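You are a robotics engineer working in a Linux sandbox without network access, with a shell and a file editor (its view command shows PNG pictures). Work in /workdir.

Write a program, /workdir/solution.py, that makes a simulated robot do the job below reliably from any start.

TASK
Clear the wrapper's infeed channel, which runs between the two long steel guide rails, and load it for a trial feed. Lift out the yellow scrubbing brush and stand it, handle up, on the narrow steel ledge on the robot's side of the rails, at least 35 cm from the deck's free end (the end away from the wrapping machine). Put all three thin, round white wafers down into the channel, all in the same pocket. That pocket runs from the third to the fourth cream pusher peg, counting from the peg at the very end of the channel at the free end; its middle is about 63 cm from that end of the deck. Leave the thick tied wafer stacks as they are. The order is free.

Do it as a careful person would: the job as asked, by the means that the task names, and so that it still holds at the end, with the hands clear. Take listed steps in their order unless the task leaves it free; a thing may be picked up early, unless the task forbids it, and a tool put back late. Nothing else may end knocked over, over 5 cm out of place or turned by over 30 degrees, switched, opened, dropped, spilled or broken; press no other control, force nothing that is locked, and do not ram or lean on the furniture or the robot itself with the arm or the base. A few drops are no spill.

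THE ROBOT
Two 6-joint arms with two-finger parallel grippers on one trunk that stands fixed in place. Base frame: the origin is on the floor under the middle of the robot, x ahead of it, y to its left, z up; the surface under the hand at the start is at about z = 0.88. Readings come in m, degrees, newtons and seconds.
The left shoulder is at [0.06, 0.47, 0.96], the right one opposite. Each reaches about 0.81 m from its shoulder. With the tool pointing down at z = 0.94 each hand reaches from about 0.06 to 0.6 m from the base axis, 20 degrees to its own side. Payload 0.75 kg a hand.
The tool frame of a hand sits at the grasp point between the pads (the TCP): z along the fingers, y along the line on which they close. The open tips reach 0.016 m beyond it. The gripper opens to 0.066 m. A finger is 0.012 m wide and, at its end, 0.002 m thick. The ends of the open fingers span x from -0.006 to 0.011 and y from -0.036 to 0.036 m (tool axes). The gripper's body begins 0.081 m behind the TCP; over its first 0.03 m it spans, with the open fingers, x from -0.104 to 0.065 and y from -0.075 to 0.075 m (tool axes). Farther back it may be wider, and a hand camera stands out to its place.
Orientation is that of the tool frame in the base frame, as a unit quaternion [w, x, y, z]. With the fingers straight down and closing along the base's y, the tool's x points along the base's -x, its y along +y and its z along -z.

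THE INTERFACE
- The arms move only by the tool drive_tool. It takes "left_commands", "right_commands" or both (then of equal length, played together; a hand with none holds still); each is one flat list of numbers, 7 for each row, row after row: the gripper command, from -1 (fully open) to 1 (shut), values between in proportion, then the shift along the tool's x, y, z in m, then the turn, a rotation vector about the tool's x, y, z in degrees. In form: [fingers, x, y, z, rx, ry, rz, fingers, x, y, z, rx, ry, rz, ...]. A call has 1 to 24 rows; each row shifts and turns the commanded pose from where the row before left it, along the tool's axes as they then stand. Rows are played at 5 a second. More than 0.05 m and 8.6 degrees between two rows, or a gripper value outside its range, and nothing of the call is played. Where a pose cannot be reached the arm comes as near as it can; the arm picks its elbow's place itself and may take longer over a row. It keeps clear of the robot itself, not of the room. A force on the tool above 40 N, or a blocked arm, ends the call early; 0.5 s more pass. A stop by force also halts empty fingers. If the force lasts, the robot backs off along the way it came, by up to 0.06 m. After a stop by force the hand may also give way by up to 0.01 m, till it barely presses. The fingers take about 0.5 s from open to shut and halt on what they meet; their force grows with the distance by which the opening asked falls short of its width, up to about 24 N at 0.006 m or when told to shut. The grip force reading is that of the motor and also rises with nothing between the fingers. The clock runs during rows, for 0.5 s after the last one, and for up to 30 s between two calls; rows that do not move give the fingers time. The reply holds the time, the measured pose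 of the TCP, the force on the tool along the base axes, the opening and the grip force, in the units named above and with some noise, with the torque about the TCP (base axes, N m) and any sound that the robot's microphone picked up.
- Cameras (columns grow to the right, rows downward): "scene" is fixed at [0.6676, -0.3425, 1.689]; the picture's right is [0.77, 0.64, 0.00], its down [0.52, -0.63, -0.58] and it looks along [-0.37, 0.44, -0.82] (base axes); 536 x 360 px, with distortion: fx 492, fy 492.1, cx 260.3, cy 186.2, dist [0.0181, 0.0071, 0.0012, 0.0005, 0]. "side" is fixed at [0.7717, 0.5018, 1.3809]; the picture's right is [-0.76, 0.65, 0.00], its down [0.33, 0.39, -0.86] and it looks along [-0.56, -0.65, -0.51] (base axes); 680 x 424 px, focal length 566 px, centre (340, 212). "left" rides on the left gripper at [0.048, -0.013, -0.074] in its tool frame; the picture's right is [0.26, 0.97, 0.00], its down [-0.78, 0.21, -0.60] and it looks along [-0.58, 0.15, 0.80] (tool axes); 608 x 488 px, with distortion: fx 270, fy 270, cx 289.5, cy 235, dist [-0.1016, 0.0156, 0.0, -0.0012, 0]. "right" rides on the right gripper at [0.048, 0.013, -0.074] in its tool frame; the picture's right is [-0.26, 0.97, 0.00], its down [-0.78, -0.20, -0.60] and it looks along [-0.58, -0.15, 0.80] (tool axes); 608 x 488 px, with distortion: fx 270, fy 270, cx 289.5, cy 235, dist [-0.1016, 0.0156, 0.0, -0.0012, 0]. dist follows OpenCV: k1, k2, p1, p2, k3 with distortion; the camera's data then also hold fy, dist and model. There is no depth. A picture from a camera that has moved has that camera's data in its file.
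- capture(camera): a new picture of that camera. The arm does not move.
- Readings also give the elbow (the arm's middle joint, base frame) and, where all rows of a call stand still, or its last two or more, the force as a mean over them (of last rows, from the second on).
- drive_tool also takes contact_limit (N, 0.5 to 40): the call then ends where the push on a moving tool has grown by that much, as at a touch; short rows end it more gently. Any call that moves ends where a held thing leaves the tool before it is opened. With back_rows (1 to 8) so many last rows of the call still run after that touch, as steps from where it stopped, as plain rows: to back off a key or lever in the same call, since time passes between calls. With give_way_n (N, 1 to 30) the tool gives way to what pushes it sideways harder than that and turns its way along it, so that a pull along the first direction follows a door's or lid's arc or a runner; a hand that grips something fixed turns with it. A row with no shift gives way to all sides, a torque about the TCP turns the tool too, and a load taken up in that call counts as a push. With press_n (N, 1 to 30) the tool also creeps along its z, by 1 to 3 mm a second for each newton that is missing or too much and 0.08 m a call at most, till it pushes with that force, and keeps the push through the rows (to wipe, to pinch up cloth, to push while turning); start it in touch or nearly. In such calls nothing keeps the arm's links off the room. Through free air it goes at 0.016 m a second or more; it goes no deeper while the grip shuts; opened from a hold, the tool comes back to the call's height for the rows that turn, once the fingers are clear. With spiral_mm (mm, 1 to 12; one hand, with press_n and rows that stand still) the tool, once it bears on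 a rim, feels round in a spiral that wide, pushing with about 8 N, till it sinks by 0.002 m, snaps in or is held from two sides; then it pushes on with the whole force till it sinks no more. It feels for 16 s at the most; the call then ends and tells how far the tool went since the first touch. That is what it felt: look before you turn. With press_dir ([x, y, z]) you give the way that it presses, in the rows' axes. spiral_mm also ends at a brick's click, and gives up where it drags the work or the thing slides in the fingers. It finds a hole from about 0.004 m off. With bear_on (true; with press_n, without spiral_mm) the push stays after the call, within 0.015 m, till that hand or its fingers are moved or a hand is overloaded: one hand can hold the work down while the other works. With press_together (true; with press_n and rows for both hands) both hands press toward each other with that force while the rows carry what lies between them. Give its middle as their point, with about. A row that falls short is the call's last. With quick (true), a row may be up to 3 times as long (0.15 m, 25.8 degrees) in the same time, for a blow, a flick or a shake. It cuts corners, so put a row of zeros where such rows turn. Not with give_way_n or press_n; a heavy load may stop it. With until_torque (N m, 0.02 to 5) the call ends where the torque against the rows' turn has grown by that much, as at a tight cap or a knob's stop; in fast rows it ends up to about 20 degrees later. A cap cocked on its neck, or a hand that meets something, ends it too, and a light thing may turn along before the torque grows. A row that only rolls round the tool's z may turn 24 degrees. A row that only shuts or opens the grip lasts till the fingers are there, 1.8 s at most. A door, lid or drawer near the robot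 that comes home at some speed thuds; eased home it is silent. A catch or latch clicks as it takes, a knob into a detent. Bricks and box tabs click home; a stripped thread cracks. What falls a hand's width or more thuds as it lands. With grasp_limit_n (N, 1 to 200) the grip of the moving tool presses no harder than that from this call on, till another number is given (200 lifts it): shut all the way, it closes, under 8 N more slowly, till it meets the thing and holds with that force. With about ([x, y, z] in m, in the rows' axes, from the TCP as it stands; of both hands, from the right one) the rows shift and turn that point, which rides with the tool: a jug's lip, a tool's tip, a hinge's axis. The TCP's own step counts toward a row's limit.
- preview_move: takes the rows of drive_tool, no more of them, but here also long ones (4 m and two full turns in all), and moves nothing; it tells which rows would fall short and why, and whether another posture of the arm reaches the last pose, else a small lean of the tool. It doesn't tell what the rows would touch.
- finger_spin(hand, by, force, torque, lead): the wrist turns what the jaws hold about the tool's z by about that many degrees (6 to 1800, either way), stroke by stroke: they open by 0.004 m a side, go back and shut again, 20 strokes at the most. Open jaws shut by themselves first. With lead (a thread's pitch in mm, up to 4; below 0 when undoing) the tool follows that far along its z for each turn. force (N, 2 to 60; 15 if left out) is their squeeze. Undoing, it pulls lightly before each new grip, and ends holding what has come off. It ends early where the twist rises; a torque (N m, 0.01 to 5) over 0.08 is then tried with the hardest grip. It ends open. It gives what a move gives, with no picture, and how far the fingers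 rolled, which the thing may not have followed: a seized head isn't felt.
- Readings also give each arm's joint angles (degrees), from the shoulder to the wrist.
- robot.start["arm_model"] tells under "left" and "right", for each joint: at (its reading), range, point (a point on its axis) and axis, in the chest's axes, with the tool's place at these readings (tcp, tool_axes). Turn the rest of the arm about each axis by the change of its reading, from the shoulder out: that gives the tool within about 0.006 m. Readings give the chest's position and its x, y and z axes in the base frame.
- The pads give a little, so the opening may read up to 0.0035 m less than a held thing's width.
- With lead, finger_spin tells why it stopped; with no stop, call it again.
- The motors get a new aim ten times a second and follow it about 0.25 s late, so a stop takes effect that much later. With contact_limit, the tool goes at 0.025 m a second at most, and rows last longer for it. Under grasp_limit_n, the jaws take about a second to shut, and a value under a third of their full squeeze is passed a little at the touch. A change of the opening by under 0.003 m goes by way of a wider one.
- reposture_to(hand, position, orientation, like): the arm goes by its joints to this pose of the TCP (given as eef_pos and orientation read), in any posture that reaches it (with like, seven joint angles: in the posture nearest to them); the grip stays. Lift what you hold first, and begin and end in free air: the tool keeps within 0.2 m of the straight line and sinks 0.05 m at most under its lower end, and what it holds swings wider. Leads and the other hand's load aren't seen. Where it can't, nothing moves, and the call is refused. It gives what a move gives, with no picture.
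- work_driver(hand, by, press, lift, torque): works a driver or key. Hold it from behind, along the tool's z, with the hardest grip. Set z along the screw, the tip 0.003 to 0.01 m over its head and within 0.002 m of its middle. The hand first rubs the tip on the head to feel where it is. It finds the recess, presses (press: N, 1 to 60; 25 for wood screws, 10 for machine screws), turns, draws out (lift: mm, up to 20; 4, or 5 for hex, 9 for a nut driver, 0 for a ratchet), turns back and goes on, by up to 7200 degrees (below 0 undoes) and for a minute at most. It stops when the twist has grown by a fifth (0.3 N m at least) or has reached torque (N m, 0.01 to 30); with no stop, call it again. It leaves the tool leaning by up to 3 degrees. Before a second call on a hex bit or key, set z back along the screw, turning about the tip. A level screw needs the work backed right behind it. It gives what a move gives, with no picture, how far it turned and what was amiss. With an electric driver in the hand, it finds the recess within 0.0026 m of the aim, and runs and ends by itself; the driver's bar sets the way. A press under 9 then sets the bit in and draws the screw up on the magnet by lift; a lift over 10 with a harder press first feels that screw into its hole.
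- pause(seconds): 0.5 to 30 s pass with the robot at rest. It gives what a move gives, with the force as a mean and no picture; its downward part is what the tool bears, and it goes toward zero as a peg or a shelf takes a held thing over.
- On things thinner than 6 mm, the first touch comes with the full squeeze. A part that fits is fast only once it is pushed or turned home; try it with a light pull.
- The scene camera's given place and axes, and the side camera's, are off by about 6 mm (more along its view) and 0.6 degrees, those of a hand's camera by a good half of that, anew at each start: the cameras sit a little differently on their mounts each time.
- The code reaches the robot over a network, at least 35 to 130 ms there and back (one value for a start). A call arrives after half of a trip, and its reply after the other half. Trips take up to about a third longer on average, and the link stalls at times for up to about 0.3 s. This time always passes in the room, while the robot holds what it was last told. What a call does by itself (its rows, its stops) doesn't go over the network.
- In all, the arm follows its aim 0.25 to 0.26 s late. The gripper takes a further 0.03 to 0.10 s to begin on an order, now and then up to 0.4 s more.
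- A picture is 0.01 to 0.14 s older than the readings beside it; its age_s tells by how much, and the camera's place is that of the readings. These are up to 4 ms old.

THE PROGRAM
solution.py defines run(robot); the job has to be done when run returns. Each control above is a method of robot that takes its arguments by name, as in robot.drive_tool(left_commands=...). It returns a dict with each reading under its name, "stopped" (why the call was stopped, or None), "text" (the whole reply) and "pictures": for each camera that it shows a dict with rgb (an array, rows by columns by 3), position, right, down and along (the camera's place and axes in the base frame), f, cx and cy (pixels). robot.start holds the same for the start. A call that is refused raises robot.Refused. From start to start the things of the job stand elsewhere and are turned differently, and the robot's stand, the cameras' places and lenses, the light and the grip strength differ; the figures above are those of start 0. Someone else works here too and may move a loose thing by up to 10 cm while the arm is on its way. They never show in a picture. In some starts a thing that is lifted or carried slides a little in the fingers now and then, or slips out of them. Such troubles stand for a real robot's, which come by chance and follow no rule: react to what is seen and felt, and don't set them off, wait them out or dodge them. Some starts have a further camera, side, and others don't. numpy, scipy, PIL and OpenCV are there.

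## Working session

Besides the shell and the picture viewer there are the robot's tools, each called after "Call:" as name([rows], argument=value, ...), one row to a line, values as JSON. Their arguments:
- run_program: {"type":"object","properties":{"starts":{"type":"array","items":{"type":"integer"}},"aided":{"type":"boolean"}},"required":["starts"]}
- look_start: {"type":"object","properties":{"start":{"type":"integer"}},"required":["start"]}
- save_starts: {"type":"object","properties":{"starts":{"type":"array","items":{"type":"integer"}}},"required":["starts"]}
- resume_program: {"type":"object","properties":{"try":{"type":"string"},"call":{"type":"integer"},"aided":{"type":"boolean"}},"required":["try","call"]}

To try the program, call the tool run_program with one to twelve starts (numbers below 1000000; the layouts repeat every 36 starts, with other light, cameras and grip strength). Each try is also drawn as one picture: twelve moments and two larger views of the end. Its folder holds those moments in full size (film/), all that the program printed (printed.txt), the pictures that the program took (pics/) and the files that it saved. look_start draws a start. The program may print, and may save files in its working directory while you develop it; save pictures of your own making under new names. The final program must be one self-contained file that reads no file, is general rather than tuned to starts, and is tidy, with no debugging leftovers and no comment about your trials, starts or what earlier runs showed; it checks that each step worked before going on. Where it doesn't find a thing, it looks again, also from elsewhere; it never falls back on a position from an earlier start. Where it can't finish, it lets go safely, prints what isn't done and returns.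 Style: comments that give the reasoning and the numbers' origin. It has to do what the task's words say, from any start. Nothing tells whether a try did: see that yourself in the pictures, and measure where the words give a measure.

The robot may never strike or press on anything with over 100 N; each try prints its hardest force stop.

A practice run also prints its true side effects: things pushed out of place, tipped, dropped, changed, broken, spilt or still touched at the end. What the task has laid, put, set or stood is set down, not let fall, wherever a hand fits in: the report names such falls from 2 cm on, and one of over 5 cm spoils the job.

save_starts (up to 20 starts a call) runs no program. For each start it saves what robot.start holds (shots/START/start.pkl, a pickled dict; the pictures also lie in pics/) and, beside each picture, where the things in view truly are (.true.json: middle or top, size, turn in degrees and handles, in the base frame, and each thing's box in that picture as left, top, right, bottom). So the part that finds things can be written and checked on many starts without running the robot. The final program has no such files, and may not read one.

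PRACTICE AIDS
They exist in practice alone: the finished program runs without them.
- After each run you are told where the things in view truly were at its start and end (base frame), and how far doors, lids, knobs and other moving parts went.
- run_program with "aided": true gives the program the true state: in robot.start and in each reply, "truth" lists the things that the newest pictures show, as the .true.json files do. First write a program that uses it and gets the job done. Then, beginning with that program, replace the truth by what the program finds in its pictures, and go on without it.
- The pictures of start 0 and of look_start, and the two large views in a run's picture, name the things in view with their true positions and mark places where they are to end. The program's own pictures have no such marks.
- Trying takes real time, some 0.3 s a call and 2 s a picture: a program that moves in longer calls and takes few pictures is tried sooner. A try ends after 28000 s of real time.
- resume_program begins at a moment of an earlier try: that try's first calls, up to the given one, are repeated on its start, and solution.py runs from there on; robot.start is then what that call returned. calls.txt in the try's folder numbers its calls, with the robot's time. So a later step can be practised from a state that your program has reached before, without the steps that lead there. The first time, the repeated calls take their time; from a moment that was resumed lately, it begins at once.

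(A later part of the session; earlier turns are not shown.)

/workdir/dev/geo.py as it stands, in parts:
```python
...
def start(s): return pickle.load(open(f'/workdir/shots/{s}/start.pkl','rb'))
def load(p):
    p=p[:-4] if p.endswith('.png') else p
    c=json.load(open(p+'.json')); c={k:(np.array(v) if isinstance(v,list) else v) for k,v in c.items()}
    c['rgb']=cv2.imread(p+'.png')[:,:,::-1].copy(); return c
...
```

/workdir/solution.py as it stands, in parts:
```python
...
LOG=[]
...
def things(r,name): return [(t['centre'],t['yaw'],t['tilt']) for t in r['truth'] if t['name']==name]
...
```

View /workdir/pics/a.png

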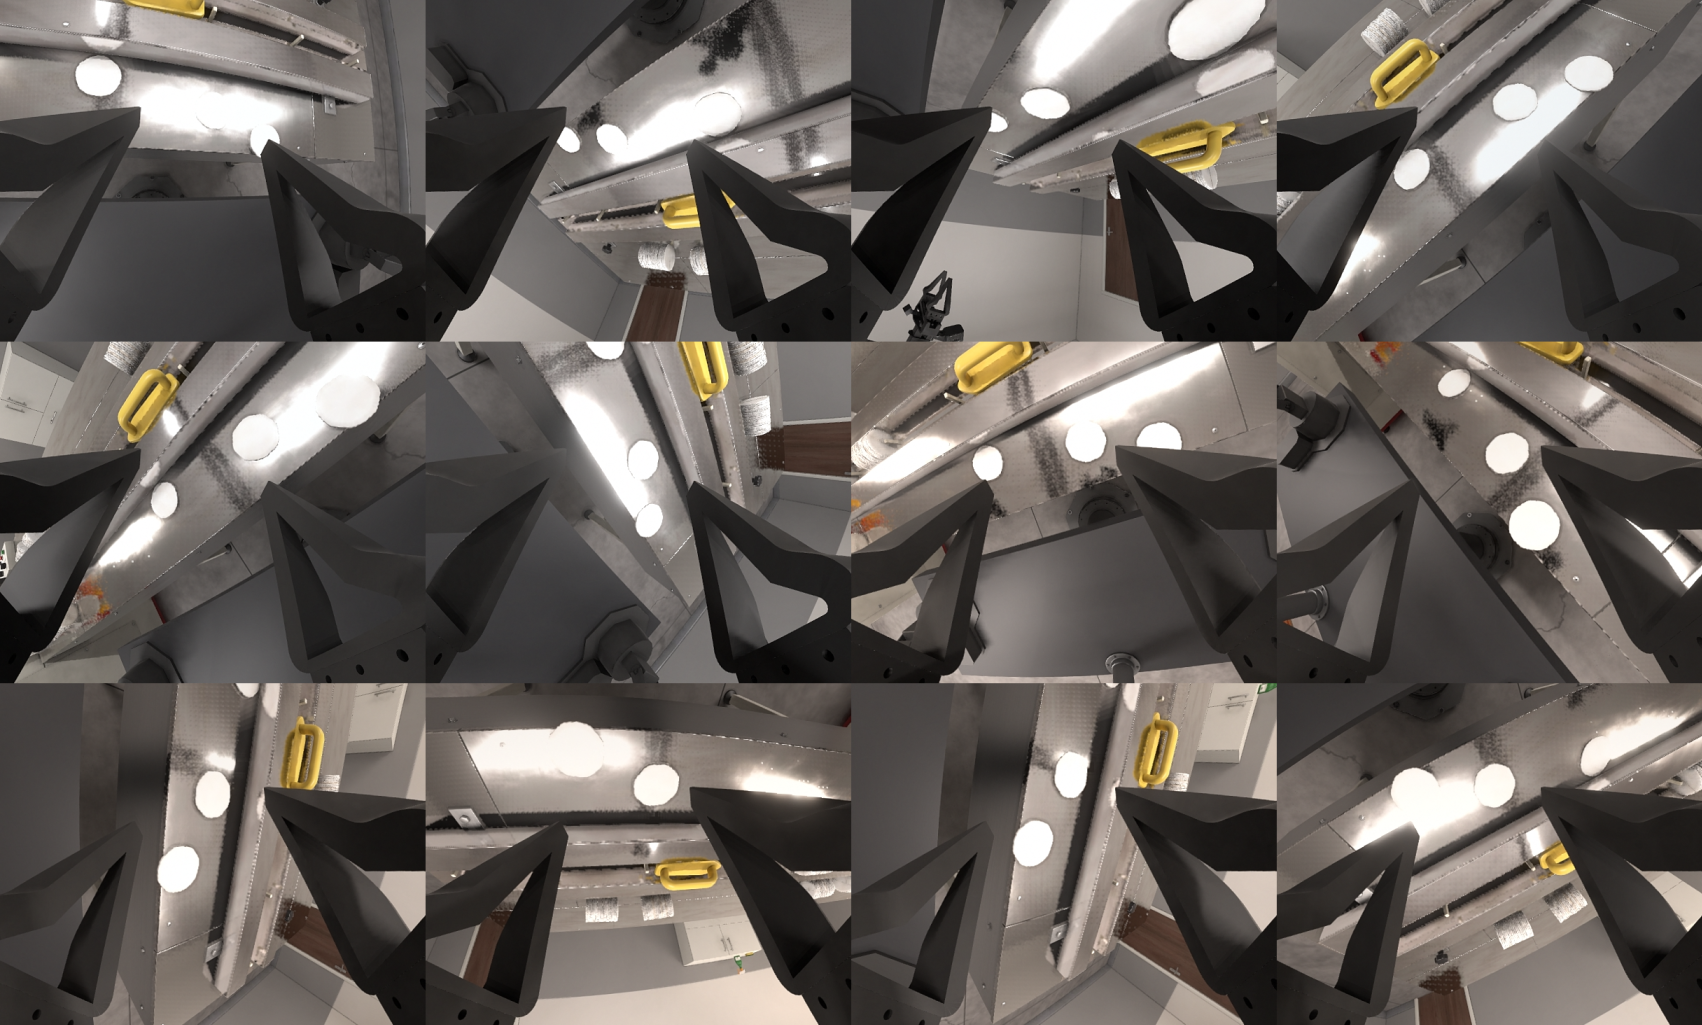

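```bash
mkdir -p /workdir/src && cd /workdir && cat > src/p1.py <<'E'
"""Clear the wrapper's infeed channel and load one pocket with three wafers.

The wafers (74 mm) are wider than the jaws open (66 mm), so each is slid to
the deck's edge with a fingertip, pinched by the part that overhangs and laid
into the channel at a slant. The joint readings are some degrees off, so the
hand cameras first calibrate both arms against the wafers and the deck's lines.

Units are metres and degrees. Lower-case x, y, z are base axes. X is x less the
channel's centre line, Y is y less the middle of the pocket that is to be loaded.
"""
import itertools

import cv2
import numpy as np
from scipy.ndimage import gaussian_filter1d, map_coordinates, maximum_filter1d
from scipy.optimize import least_squares
from scipy.spatial.transform import Rotation

# The machine's build. The robot stands square to it, so only the centre line
# and the place of the pocket along it have to be found.
DECK = 0.88             # top of the deck, which is also the channel's floor
RAIL_TOP = 0.925        # top of the rails and of the pegs
EDGE = -0.275           # X of the deck's edge on the robot's side
RAIL_FOOT = -0.11       # X where the ledge meets the near rail
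WALL = 0.04             # half the channel's width
FREE_END = -0.628       # Y of the deck's free end (the task's "about 63 cm")
PEG_PITCH = 0.215
PEGS = (np.arange(5) - 2.5) * PEG_PITCH   # Y of the first five; Y = 0 is between 3rd and 4th

# The loose things.
WAFER_R = 0.037
WAFER_T = 0.004
BRUSH_HALF = np.array([0.082, 0.032])     # half length and half width
BRUSH_BACK = 0.042      # height of the yellow back above the bristle tips
BRUSH_HANDLE = 0.075    # height of the handle's axis
BRUSH_TOP = 0.086

# The arms, from robot.start["arm_model"]; its third joint is a dummy and is left out.
SHOULDER = np.array([0.06, 0.47, 0.96])
UPPER_ARM = np.array([0.06, 0.0, 0.30])
FOREARM = 0.30
HAND = 0.1997           # wrist centre to TCP
TIP = 0.016             # TCP to fingertips
OPENING = 0.066
# Inside the joints' ranges, and clear of the straight elbow and the straight
# wrist, where a small step of the tool needs a large one of the joints.
Q_LOW = np.array([-120.0, -95.0, 27.0, -165.0, 15.0, -168.0])
Q_HIGH = np.array([120.0, 66.0, 152.0, 165.0, 120.0, 168.0])
PARK = np.array([0.0, -20.0, 80.0, 0.0, 100.0, 0.0])    # hand high, before its own shoulder

UP = np.array([0.0, 0.0, 1.0])


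class Setback(Exception):
    """A step did not go as meant; the job is to be looked over and taken up again."""


# --------------------------------------------------------------------------
# Geometry
# --------------------------------------------------------------------------

def unit(v):
    v = np.asarray(v, float)
    return v / np.linalg.norm(v)


def turn(axis, degrees):
    """Rotation matrix (or a stack of them) about axis 0, 1 or 2."""
    a = np.radians(degrees)
    i, j = (axis + 1) % 3, (axis + 2) % 3
    R = np.zeros(np.shape(a) + (3, 3))
    R[..., axis, axis] = 1.0
    R[..., i, i] = R[..., j, j] = np.cos(a)
    R[..., j, i] = np.sin(a)
    R[..., i, j] = -R[..., j, i]
    return R


def rotvec(R):
    return Rotation.from_matrix(R).as_rotvec(degrees=True)


def matrix(vector):
    return Rotation.from_rotvec(vector, degrees=True).as_matrix()


def aim(heading, pitch):
    """Unit vector with this heading from the x axis, pitched down from the level."""
    h, p = np.radians([heading, pitch])
    return np.array([np.cos(h) * np.cos(p), np.sin(h) * np.cos(p), -np.sin(p)])


def frame(z, y):
    """Tool orientation with the fingers along z, closing as nearly along y as may be."""
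    z = unit(z)
    y = unit(np.asarray(y, float) - z * (z @ y))
    return np.column_stack([np.cross(y, z), y, z])


def ring(count):
    a = np.arange(count) * 2 * np.pi / count
    return np.column_stack([np.cos(a), np.sin(a)])


def at_height(xy, z):
    xy = np.asarray(xy, float)[..., :2]
    return np.concatenate([xy, np.broadcast_to(z, xy.shape[:-1])[..., None]], axis=-1)


def subdivide(points, step):
    """The polyline, with points added so that none is farther than step from the next."""
    points = np.asarray(points, float)
    out = [points[0]]
    for a, b in zip(points, points[1:]):
        out.extend(np.linspace(a, b, int(np.ceil(np.linalg.norm(b - a) / step)) + 1)[1:])
    return np.array(out)


def links(side, q):
    """Shoulder, elbow, wrist centre and tool axes; side is +1 for left, -1 for right."""
    q = np.moveaxis(np.asarray(q, float), -1, 0)
    upper = turn(2, -side * q[0]) @ turn(1, q[1])
    fore = upper @ turn(1, q[2])
    R = fore @ turn(2, -side * q[3]) @ turn(1, q[4]) @ turn(2, -side * q[5])
    shoulder = SHOULDER * [1, side, 1]
    elbow = shoulder + upper @ UPPER_ARM
    return shoulder, elbow, elbow + fore[..., 2] * FOREARM, R


def forward(side, q):
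    _, _, wrist, R = links(side, q)
    return wrist + R[..., 2] * HAND, R


def inverse(side, p, R):
    """Joints for a tool pose, elbow up and wrist bent the usual way; None beyond reach."""
    w = p - R[:, 2] * HAND - SHOULDER * [1, side, 1]
    upper = np.linalg.norm(UPPER_ARM)
    crank = np.arctan2(UPPER_ARM[0], UPPER_ARM[2])
    cosine = (w @ w - upper ** 2 - FOREARM ** 2) / (2 * upper * FOREARM)
    if abs(cosine) >= 1:
        return None
    bend = np.arccos(cosine)
    lean = (np.arctan2(np.hypot(w[0], w[1]), w[2])
            - np.arctan2(FOREARM * np.sin(bend), upper + FOREARM * np.cos(bend)))
    swing, q1, q2 = np.degrees([np.arctan2(w[1], w[0]), lean - crank, bend + crank])
    M = (turn(2, swing) @ turn(1, q1 + q2)).T @ R
    q3, q4, q5 = np.degrees([np.arctan2(M[1, 2], M[0, 2]), np.arccos(np.clip(M[2, 2], -1, 1)),
                             np.arctan2(M[2, 1], -M[2, 0])])
    return np.array([-side * swing, q1, q2, -side * q3, q4, -side * q5])


def levers(q):
    """How hard the arm's weight turns shoulder and elbow, as level lever arms in m."""
    q = np.radians(q)
    pitch = q[..., 1] + q[..., 2]
    hand = np.cos(pitch) * np.cos(q[..., 3]) * np.sin(q[..., 4]) + np.sin(pitch) * np.cos(q[..., 4])
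    out = np.zeros(q.shape)
    # The hand's mass sits 0.07 m from the wrist; 1.5 adds the upper arm's own weight.
    out[..., 2] = FOREARM * np.sin(pitch) + 0.07 * hand
    out[..., 1] = out[..., 2] + 1.5 * (UPPER_ARM[0] * np.cos(q[..., 1]) + UPPER_ARM[2] * np.sin(q[..., 1]))
    return out


# --------------------------------------------------------------------------
# Clearance between an arm and the room
# --------------------------------------------------------------------------

def box_skin(low, high, step):
    """Points on the surface of a box."""
    axes = [np.linspace(a, b, int(np.ceil((b - a) / step)) + 1) for a, b in zip(low, high)]
    points = np.stack(np.meshgrid(*axes), -1).reshape(-1, 3)
    return points[(np.isclose(points, low) | np.isclose(points, high)).any(axis=1)]


def finger_skin():
    """Points on the finger on the tool's +y side when shut: a wedge that grows toward its root."""
    points = []
    for z in np.linspace(TIP, -0.08, 13):
        thick = np.interp(z, [-0.06, -0.035, -0.025, TIP], [0.042, 0.036, 0.022, 0.002])
        half = np.interp(z, [-0.06, TIP], [0.02, 0.007])
        points += [[x, y, z] for x in np.linspace(-half, half, 4) for y in (0.0, thick)]
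    return np.array(points)


FINGER = finger_skin()
# The finger slide, the housing on one side of it, the camera on the other, and the wrist.
BODY = np.vstack([box_skin([-0.04, -0.075, -0.125], [0.04, 0.075, -0.081], 0.022),
                  box_skin([-0.104, -0.035, -0.15], [-0.04, 0.035, -0.081], 0.025),
                  box_skin([0.03, -0.035, -0.11], [0.066, 0.035, -0.068], 0.025),
                  box_skin([-0.04, -0.04, -0.22], [0.04, 0.04, -0.125], 0.04)])


def hand_skin(width):
    finger = FINGER + [0, width / 2, 0]
    return np.vstack([finger, finger * [1, -1, 1], BODY])


def box_gap(points, boxes):
    """Least distance from the points to boxes given as (low, high); below 0 inside one."""
    d = np.maximum(boxes[:, 0] - points[:, None], points[:, None] - boxes[:, 1])
    return float((np.linalg.norm(np.maximum(d, 0), axis=2) + np.minimum(d.max(axis=2), 0)).min())


def machine_boxes(cx, y0):
    """What stands fixed, and the tied stacks, which must not be touched."""
    boxes = [[[EDGE, FREE_END, 0.80], [0.30, 1.2, DECK]],
             [[RAIL_FOOT, -0.57, DECK], [-WALL, 1.2, RAIL_TOP]],
             [[WALL, -0.57, DECK], [-RAIL_FOOT, 1.2, RAIL_TOP]],
             [[-0.16, -0.47, DECK], [RAIL_FOOT, -0.41, 0.90]],      # the near rail's bracket
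             [[-WALL, 0.33, DECK], [WALL, 1.2, 0.96]],              # stacks in the channel,
             [[-0.26, 0.60, DECK], [RAIL_FOOT, 1.2, 0.96]],         # on the ledge
             [[0.13, -0.50, DECK], [0.30, 1.2, 0.96]],              # and beyond the far rail
             [[EDGE, 0.95, DECK], [0.30, 2.0, 1.5]]]                # the wrapping machine
    boxes += [[[-0.006, y - 0.006, DECK], [0.006, y + 0.006, RAIL_TOP]] for y in PEGS]
    stand = [[[-0.4, -0.62, 0.0], [0.175, 0.62, 0.833]]]            # the robot's own base plate
    return np.vstack([np.array(boxes) + [cx, y0, 0], stand])


# Until the machine is found, everything up to the height of the brush counts as solid.
UNKNOWN_ROOM = np.array([[[0.2, -2.0, 0.0], [2.0, 2.0, DECK + BRUSH_TOP]],
                         [[-0.4, -0.62, 0.0], [0.2, 0.62, 0.833]]])
E
cat > src/p2.py <<'E'


# --------------------------------------------------------------------------
# One arm
# --------------------------------------------------------------------------

# Calibration of an arm: offsets of the six joints (degrees), their flex under
# the arm's weight (degrees per m of lever), the camera's turn (degrees) and
# shift (m) on its mount, and the shoulder's shift (m). SPREAD is how far each is
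# expected to stray: the task gives 2 to 6 degrees for the tool, mostly in the rolls.
OFFSET, FLEX, CAM_TURN, CAM_SHIFT, BASE = slice(0, 6), slice(6, 8), slice(8, 11), slice(11, 14), slice(14, 17)
SPREAD = np.array([1, 1, 1, 3, 1.5, 3, 1, 1, 0.4, 0.4, 0.4] + [0.0008] * 3 + [0.0015] * 3)

# The soft joints rest short of their aim: by the sag (degrees per m of lever),
# and against the way they last moved by friction, which grows with the load.
SAG = np.array([0, -2.0, -1.4, 0, 0, 0])
FRICTION = np.array([0.15, 0.5, 0.0, 0.19, 0.19, 0.22])
LOAD_FRICTION = np.array([0, 1.0, 1.5, 0, 0, 0])


class Arm:
    """Moves one arm along joint paths, in terms of where the tool truly is."""

    def __init__(self, robot, name):
        self.robot, self.name = robot, name
        self.side = 1 if name == "left" else -1
        self.cal = np.zeros(len(SPREAD))
        self.cal_prior = np.zeros(len(SPREAD))
        self.grip = -1.0
        self.read(robot.start)
        self.resync()
        # The camera's nominal place and axes in the tool frame.
        picture = robot.start["pictures"][name]
        R = Rotation.from_quat(np.roll(robot.start[name + "_orientation"], -1)).as_matrix()
        self.eye = R.T @ (np.asarray(picture["position"]) - robot.start[name + "_eef_pos"])
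        self.eye_axes = R.T @ picture_axes(picture)

    def read(self, reply):
        self.q = np.delete(reply[self.name + "_joint angles"], 2)
        self.width = reply[self.name + "_grip_width"]

    def resync(self):
        """After a stop the robot's aim is where the arm stands."""
        self.target = self.q.copy()
        self.sent = self.q.copy()
        self.way = np.zeros(6)
        self.bias = np.zeros(6)

    def error(self, q, cal):
        """True joint angles less their readings."""
        return cal[OFFSET] + levers(q) * np.r_[0, cal[FLEX], 0, 0, 0]

    def pose(self, q=None, cal=None):
        """True tool pose at these readings (by default the present ones)."""
        q = self.q if q is None else q
        cal = self.cal if cal is None else cal
        p, R = forward(self.side, q + self.error(q, cal))
        return p + cal[BASE], R

    def solve(self, p, R):
        """Readings at which the tool truly has this pose, or None."""
        q = inverse(self.side, np.asarray(p) - self.cal[BASE], R)
        if q is None or np.any(q < Q_LOW) or np.any(q > Q_HIGH):
            return None
        return q - self.error(q - self.cal[OFFSET], self.cal)

    def solve_all(self, poses):
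        """Joint path through the poses; None if one is out of reach or a joint would wrap round."""
        path = []
        for p, R in poses:
            q = self.solve(p, R)
            if q is None or (path and np.abs(q - path[-1]).max() > 90):
                return None
            path.append(q)
        return path

    def gap(self, q, skin, boxes):
        """Clearance of the hand (skin, in tool axes) and the forearm from the boxes."""
        p, R = self.pose(q)
        _, elbow, wrist, _ = links(self.side, q)
        return min(box_gap(p + skin @ R.T, boxes), box_gap(np.linspace(elbow, wrist, 6), boxes) - 0.045)

    def steps(self, a, b, shift, angle):
        """Joint steps from a (left out) to b that each move the tool by no more than this."""
        for n in itertools.count(1):
            path = np.linspace(a, b, n + 1)
            p, R = forward(self.side, path)
            turns = rotvec(R[:-1].transpose(0, 2, 1) @ R[1:])
            if (np.linalg.norm(np.diff(p, axis=0), axis=1).max() < shift
                    and np.linalg.norm(turns, axis=1).max() < angle):
                return list(path[1:])

    def follow(self, path, grip=None, rest=1, touching=False):
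        """Drive through joint targets, aiming past them by sag and friction.

        The grip changes evenly on the way. In free air what is left of the miss
        is learnt; when touching, the miss is the push and is left alone.
        """
        before = self.q
        grips = np.linspace(self.grip, self.grip if grip is None else grip, len(path) + 1)[1:]
        rows = []
        for q, self.grip in zip(path, grips):
            self.way = np.clip(self.way + (q - self.target) * 10, -1, 1)
            self.target = q
            lever = levers(q)
            goal = q + SAG * lever + self.bias + self.way * (FRICTION + LOAD_FRICTION * np.abs(lever))
            for step in self.steps(self.sent, goal, 0.049, 8.5):    # a row's limits
                (p0, R0), (p1, R1) = forward(self.side, self.sent), forward(self.side, step)
                rows.append([self.grip, *(R0.T @ (p1 - p0)), *rotvec(R0.T @ R1)])
                self.sent = step
        rows += [[self.grip, 0, 0, 0, 0, 0, 0]] * rest
        for first in range(0, len(rows), 24):
            commands = [float(v) for row in rows[first:first + 24] for v in row]
            reply = self.robot.drive_tool(**{self.name + "_commands": commands})
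            self.read(reply)
            if reply["stopped"]:
                self.resync()
                raise Setback(f"the {self.name} arm stopped: {reply['stopped']}")
        if not touching:
            miss = self.target - self.q
            if np.abs(miss).max() > 8:
                self.resync()
                raise Setback(f"the {self.name} arm fell short of its aim")
            self.bias += 0.6 * miss * ((np.abs(self.q - before) > 0.25) & (np.abs(self.way) > 0.99))

    def line(self, p, R=None, step=0.02, **how):
        """Straight move of the tool from its present aim, by step a row."""
        p0, R0 = self.pose(self.target)
        swing = np.zeros(3) if R is None else rotvec(R0.T @ R)
        n = int(max(1, np.ceil(np.linalg.norm(p - p0) / step), np.ceil(np.linalg.norm(swing) / 6)))
        path = self.solve_all([(p0 + (p - p0) * t, R0 @ matrix(swing * t)) for t in np.arange(1, n + 1) / n])
        if path is None:
            raise Setback(f"the {self.name} arm cannot reach that far")
        self.follow(path, **how)

    def settle(self, tolerance=0.0012):
        """Nudge the joints till the tool is at its aim."""
        for attempt in range(4):
            if np.linalg.norm(self.pose()[0] - self.pose(self.target)[0]) < tolerance:
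                return
            miss = self.target - self.q
            self.way = np.where(np.abs(miss) > 0.12, np.sign(miss), self.way)
            if attempt:
                self.bias += 0.4 * miss
            self.follow([self.target])

    def set_grip(self, grip, touching=False, rows=1):
        self.follow([self.target] * rows, grip=grip, rest=3, touching=touching)

    def travel(self, q, boxes, grip=None):
        """Go to q by the joints with an empty hand, arching over whatever is in the way."""
        skin = hand_skin(OPENING)
        wanted = min(0.03, self.gap(self.target, skin, boxes) - 0.004, self.gap(q, skin, boxes) - 0.004)
        for arch in (0, 6, 12, 20, 30, 45):
            path = np.array([self.target] + self.steps(self.target, q, 0.035, 7.5))
            path[:, 1] -= arch * np.sin(np.linspace(0, np.pi, len(path)))
            if all(self.gap(step, skin, boxes) >= wanted for step in path[1:]):
                return self.follow(path[1:], grip=grip)
        raise Setback(f"the {self.name} arm has no free way")
E
cat > src/p3.py <<'E'


# --------------------------------------------------------------------------
# Pictures
# --------------------------------------------------------------------------

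# Where the left hand's own fingers stand in its picture, open and shut, in
# pixels; the right hand's picture is the mirror image.
OPEN_FINGERS = [[(0, 168), (212, 140), (222, 175), (100, 450), (60, 488), (0, 488)],
                [(360, 200), (385, 185), (530, 285), (608, 290), (608, 488), (395, 488)]]
SHUT_FINGERS = [[(295, 170), (385, 232), (500, 238), (550, 288), (608, 400), (608, 488), (0, 488),
                 (0, 420), (55, 355), (70, 268), (122, 203), (235, 205)]]
# Outline of an open finger's end as its camera sees it, in tool axes.
FINGER_OUTLINE = np.array([[0.0094, 0.0475, -0.0084], [0.0058, 0.033, 0.0156],
                           [-0.0044, 0.0329, 0.0156], [-0.019, 0.0369, -0.0254]])
# The middle of the part of the picture that the fingers leave free, in tool axes (left hand).
FREE_AXIS = np.array([-0.2, 0.06, 0.98])


def picture_axes(picture):
    return np.column_stack([picture["right"], picture["down"], picture["along"]])


def sample(image, uv):
    """Values of a one-channel image at pixels uv; NaN outside it."""
    return map_coordinates(image, [uv[..., 1], uv[..., 0]], order=1, cval=np.nan)


class View:
    """One picture. That of a hand camera takes its pose from the arm's latest calibration."""

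    def __init__(self, picture, arm=None):
        self.arm = arm
        rgb = np.asarray(picture["rgb"], np.uint8)
        self.K = np.array([[picture["f"], 0, picture["cx"]],
                           [0, picture.get("fy", picture["f"]), picture["cy"]], [0, 0, 1]], float)
        self.dist = np.asarray(picture.get("dist", np.zeros(5)), float)
        self.eye, self.axes = np.asarray(picture["position"], float), picture_axes(picture)
        self.rgb = rgb
        hidden = np.zeros(rgb.shape[:2], np.uint8)
        if arm is not None:
            R = self.axes @ arm.eye_axes.T
            self.q = inverse(arm.side, self.eye - R @ arm.eye, R)
            for outline in OPEN_FINGERS if arm.width > OPENING / 2 else SHUT_FINGERS:
                cv2.fillPoly(hidden, [np.array(outline, np.int32)], 1)
            if arm.side < 0:
                hidden = hidden[:, np.clip(579 - np.arange(hidden.shape[1]), 0, None)]
            # A mount that is some millimetres off moves the fingers by this many pixels.
            hidden = cv2.dilate(np.ascontiguousarray(hidden), np.ones((29, 29), np.uint8))
            self.refresh()
        hue, saturation, value = cv2.split(cv2.cvtColor(rgb, cv2.COLOR_RGB2HSV))
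        yellow = (hue >= 18) & (hue <= 36) & (saturation > 110) & (value > 80)
        # The weakest colour channel tells white from both steel and yellow.
        self.white = np.where(hidden, np.nan, rgb.min(axis=2)).astype(np.float32)
        self.yellow = np.where(hidden, np.nan, yellow).astype(np.float32)

    def refresh(self):
        self.eye, self.axes = camera_pose(self.arm, self.q, self.arm.cal)

    def pixels(self, directions):
        """Pixels of directions in the camera's axes; far outside for those beside or behind it."""
        depth = np.maximum(directions[..., 2], 1e-6)
        x, y = directions[..., 0] / depth, directions[..., 1] / depth
        k1, k2, p1, p2, k3 = self.dist
        r2 = np.minimum(x * x + y * y, 4.0)
        radial = 1 + r2 * (k1 + r2 * (k2 + r2 * k3))
        u = x * radial + 2 * p1 * x * y + p2 * (r2 + 2 * x * x)
        v = y * radial + 2 * p2 * x * y + p1 * (r2 + 2 * y * y)
        uv = np.stack([u, v], -1) * np.diag(self.K)[:2] + self.K[:2, 2]
        return np.where(r2[..., None] < 4.0, uv, -10.0)

    def directions(self, points):
        return (points - self.eye) @ self.axes

    def look_up(self, image, points):
        """Values of one of this view's images at points of the room; NaN where not in view."""
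        return sample(image, self.pixels(self.directions(points)))

    def steepness(self, points):
        """Sine of the angle at which the camera looks down on the points."""
        d = self.eye - points
        return d[..., 2] / np.linalg.norm(d, axis=-1)


def camera_pose(arm, q, cal):
    p, R = arm.pose(q, cal)
    return p + R @ (arm.eye + cal[CAM_SHIFT]), R @ arm.eye_axes @ matrix(cal[CAM_TURN])


def grid(x_range, y_range, step, z):
    x, y = np.meshgrid(np.arange(*x_range, step), np.arange(*y_range, step), indexing="ij")
    return np.stack([x, y, np.full(x.shape, z)], -1)


def viewpoints(arm, target, distance, tilts):
    """Arm postures that show the target past the fingers: (joints, camera's place, tool axes)."""
    free = frame(FREE_AXIS * [1, arm.side, 1], [0, 1.0, 0])
    for tilt, heading, roll in itertools.product(tilts, range(0, 360, 30), range(0, 360, 30)):
        sight = aim(heading, 90 - tilt)
        R = frame(sight, aim(roll, 0)) @ free.T
        eye = target - sight * distance
        q = arm.solve(eye - R @ arm.eye, R)
        if q is not None and abs(q[3]) < 110 and q[4] > 30:
            yield q, eye, R
E
cat > dev/s1.py <<'E'

import pickle
def run(robot):
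    arms=[Arm(robot,'left'),Arm(robot,'right')]; LOG=[]
    T=robot.start['truth']
    def snap(arm,tag,cam=None):
        r=robot.capture(camera=cam or arm.name); LOG.append(dict(tag=tag,arm=arm.name if cam is None else None,width=arm.width,pic=r['pictures'][cam or arm.name],truth=r.get('truth'))); return r
    def look(arm,target,distance,offset,roll,tag):
        skin=hand_skin(OPENING); want=np.array(target)+[offset[0],offset[1]*arm.side,0]
        def cost(v):
            q,eye,R=v
            return np.linalg.norm((eye-want)[:2])/0.05+np.linalg.norm(R[:,1]-aim(90+roll*arm.side,0))/0.4+np.abs(q-arm.q).max()/400
        for q,eye,R in sorted(viewpoints(arm,np.array(target),distance,(6,18,30,42)),key=cost):
            if arm.gap(q,skin,UNKNOWN_ROOM)>0.04:
                arm.travel(q,UNKNOWN_ROOM); print(tag,arm.name,np.round(q),np.round(eye,2),np.round(arm.q-q,1)); return snap(arm,tag)
        print('none',tag)
    try:
        for a in arms: a.travel(PARK,UNKNOWN_ROOM)
        r=snap(arms[0],'scene','scene')
        cx=[t for t in list(T)+list(r['truth']) if t['name']=='rear ledge'][0]['top'][0]+0.195
        for a in arms:
            s=a.side
            W=[((-0.18,0.42),0.32,(-0.03,0.0),0),((0,0.25),0.3,(-0.05,0.03),0),((-0.01,-0.02),0.32,(-0.12,0.12),0),((-0.19,0.15),0.3,(-0.02,0.02),0),((-0.19,-0.08),0.32,(-0.08,0.12),-20),
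               ((-0.19,0.0),0.25,(0.03,0.12),-90),((-0.19,0.1),0.25,(-0.12,-0.02),180),((-0.19,0.05),0.28,(0.05,0.1),160)]
            if s<0: W=[((-0.08,0.7),0.32,(-0.06,-0.05),0),((0,0.48),0.3,(-0.05,0.0),0)]+W
            for k,(t,d,o,roll) in enumerate(W): look(a,[cx+t[0],s*t[1],DECK],d,o,roll,str(k))
            a.travel(PARK,UNKNOWN_ROOM)
    finally:
        pickle.dump((robot.start,LOG),open('log.pkl','wb')); print('end'+' '*1500+'.')
E
cat src/p1.py src/p2.py src/p3.py dev/s1.py > solution.py
cat > dev/fake.py <<'E'
# kinematic stand-in for the robot, for catching plain errors before a real try
import sys,pickle,numpy as np,os
sys.path.insert(0,'/workdir')
import solution as S
class Fake:
    class Refused(Exception): pass
    def __init__(s,n):
        s.start=pickle.load(open(f'/workdir/shots/{n}/start.pkl','rb')); import json
        o=json.load(open('/workdir/dev/offs.json'))[str(n)]
        s.start['truth']=[dict(name='rear ledge',top=[o[0]-0.195,0,0])]; s.r=dict(s.start); s.rows=0
        s.q={a:np.delete(s.start[a+'_joint angles'],2) for a in('left','right')}
    def drive_tool(s,**k):
        for a,side in(('left',1),('right',-1)):
            if a+'_commands' not in k: continue
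            p,R=S.forward(side,s.q[a])
            for row in np.reshape(k[a+'_commands'],(-1,7)):
                assert np.linalg.norm(row[1:4])<=0.05 and np.linalg.norm(row[4:])<=8.6 and abs(row[0])<=1
                p=p+R@row[1:4]; R=R@S.matrix(row[4:]); s.rows+=1
            s.q[a]=S.inverse(side,p,R); s.r[a+'_joint angles']=np.insert(s.q[a],2,0); s.r[a+'_grip_width']=0.033*(1-row[0])
        s.r['stopped']=None; return dict(s.r)
    def capture(s,camera): return dict(pictures=s.start['pictures'],truth=[])
if __name__=='__main__':
    os.chdir('/tmp')
    for n in sys.argv[1:]:
        f=Fake(n); S.run(f); print('rows',f.rows)
E
time python3 dev/fake.py 0 34 | sed 's/  */ /g'
```

```text
0 left [ 5. -3. 82. 4. 106. 6.] [0.34 0.42 1.2 ] [0.2 0.8 0. 0.2 0.3 0.4]
1 left [ 25. 28. 43. 0. 102. 24.] [0.46 0.25 1.17] [ 0.1 0.1 -0.9 -0.3 -0.3 0.1]
2 left [48. 16. 73. -3. 58. 39.] [0.35 0.09 1.12] [ 0. -2. 0.5 -0.1 -0.1 0.1]
3 left [ 40. 17. 60. 9. 103. 41.] [0.33 0.17 1.18] [-0.3 1.3 -0.7 0.3 0.3 0. ]
4 left [56. 22. 55. 10. 83. 20.] [0.28 0.06 1.16] [ 0.2 0.5 -0.3 0.1 -0.2 -0.4]
5 left [ 48. 24. 62. 15. 83. -44.] [0.36 0.13 1.1 ] [-0.2 0.2 0.8 0.1 -0.1 -0.2]
6 left [ 73. 10. 89. -30. 78. -101.] [0.28 0.1 1.12] [ 0.2 -1.8 0.3 -0.4 -0.1 -0.1]
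7 left [ 46. 10. 77. 11. 78. -164.] [0.4 0.12 1.15] [-0.2 1.2 -0.8 0.2 -0. -0. ]
0 right [-27. 11. 65. -3. 98. -26.] [ 0.38 -0.65 1.18] [-0.1 0.7 -0.9 -0.2 -0.1 -0.1]
1 right [-4. 16. 62. 4. 96. -4.] [ 0.46 -0.48 1.17] [ 0.3 0.2 -0.4 0.3 -0. 0.4]
2 right [ 5. -3. 83. 4. 106. 5.] [ 0.34 -0.42 1.2 ] [ 0.1 -1.5 0.8 0.1 0.4 0.2]
3 right [ 25. 27. 44. 0. 101. 24.] [ 0.46 -0.25 1.17] [ 0. 0.9 -0.6 -0.3 -0.2 0.1]
4 right [48. 15. 73. -3. 58. 39.] [ 0.35 -0.09 1.12] [ 0. -1.7 0.7 -0.1 -0.1 0. ]
5 right [ 40. 16. 61. 9. 103. 41.] [ 0.33 -0.17 1.18] [-0.3 1.4 -0.6 0.3 0.3 0. ]
6 right [56. 22. 55. 10. 82. 20.] [ 0.28 -0.06 1.16] [ 0.2 0.5 -0.3 0.1 -0.2 -0.4]
7 right [ 48. 24. 62. 15. 83. -44.] [ 0.36 -0.13 1.1 ] [-0.2 0.2 0.8 0.1 0.2 -0.2]
8 right [ 73. 10. 88. -30. 78. -101.] [ 0.28 -0.1 1.12] [ 0.2 -1.8 0.3 -0.4 -0.1 -0.1]
9 right [ 46. 10. 77. 11. 78. -164.] [ 0.4 -0.12 1.15] [-0.2 1.2 -0.8 0.2 -0. -0. ]
end .
rows 243
0 left [ -0. 28. 38. 10. 116. 33.] [0.49 0.42 1.2 ] [-0.1 0.6 -0.8 0.1 0.3 0.4]
1 left [19. 38. 31. 1. 88. 44.] [0.55 0.25 1.14] [ 0.3 0.2 -0.4 -0.3 -0.3 0.1]
2 left [34. 38. 40. 9. 64. 51.] [0.5 0.09 1.12] [ 0.1 -2.3 0.8 0.2 -0.1 0.1]
3 left [ 38. 35. 30. -1. 107. 36.] [0.42 0.15 1.17] [ 0. -0.7 -0.5 -0.3 0.3 -0.4]
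4 left [ 58. 28. 52. -11. 72. 28.] [0.32 0.03 1.12] [ 0. -0.3 0.6 -0.1 -0.2 -0.2]
5 left [ 31. 45. 31. 28. 90. -57.] [0.51 0.17 1.07] [-0.3 2. -0.7 0.3 0.3 -0.1]
6 left [ 55. 23. 69. -27. 75. -120.] [0.43 0.1 1.12] [ 0.2 -1.2 0.7 -0.2 -0.3 -0. ]
7 left [ 40. 29. 47. 3. 85. -138.] [0.51 0.14 1.15] [-0.2 1.6 -0.7 0.3 0.3 -0. ]
0 right [-18. 22. 54. -6. 87. -15.] [ 0.48 -0.62 1.16] [-0.2 0.6 -0.4 -0.3 -0.1 -0.2]
1 right [-3. 32. 40. 4. 90. -4.] [ 0.55 -0.48 1.14] [ 0.2 0.2 -0.2 0.3 0.3 0.4]
2 right [ -0. 27. 40. 10. 115. 33.] [ 0.49 -0.42 1.2 ] [ 0.1 -2. 0.9 0.1 0.1 0.1]
3 right [19. 37. 33. 1. 87. 44.] [ 0.55 -0.25 1.14] [ 0. 1.2 -0.6 -0.3 -0.3 0.1]
4 right [34. 37. 42. 9. 63. 51.] [ 0.5 -0.09 1.12] [ 0. 0.5 0.7 0.2 -0.1 0. ]
5 right [ 37. 34. 33. -1. 106. 36.] [ 0.42 -0.15 1.17] [ 0. -2. -0.6 -0.3 0.3 -0.4]
6 right [ 58. 27. 53. -11. 71. 28.] [ 0.32 -0.03 1.12] [ 0. -0.8 0.6 -0.1 -0.2 -0.2]
7 right [ 31. 45. 31. 28. 90. -57.] [ 0.51 -0.17 1.07] [-0.3 1.8 -0.7 0.3 0.3 -0.1]
8 right [ 55. 23. 68. -27. 75. -120.] [ 0.43 -0.1 1.12] [ 0.2 -1.3 0.7 -0.2 -0.3 -0. ]
9 right [ 40. 30. 46. 3. 85. -138.] [ 0.51 -0.14 1.15] [-0.2 1.6 -0.7 0.3 0.3 -0. ]
end .
rows 220
real	0m2.071s
user	0m2.092s
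sys	0m0.075s
```

```bash
cd /workdir && python3 - <<'E'
s=open('src/p2.py').read()
s=s.replace("""        self.sent = self.q.copy()
""","""        self.sent = self.q + SAG * levers(self.q)
""")
open('src/p2.py','w').write(s)
E
cat src/p1.py src/p2.py src/p3.py dev/s1.py > solution.py
```

```text
(no output)
```

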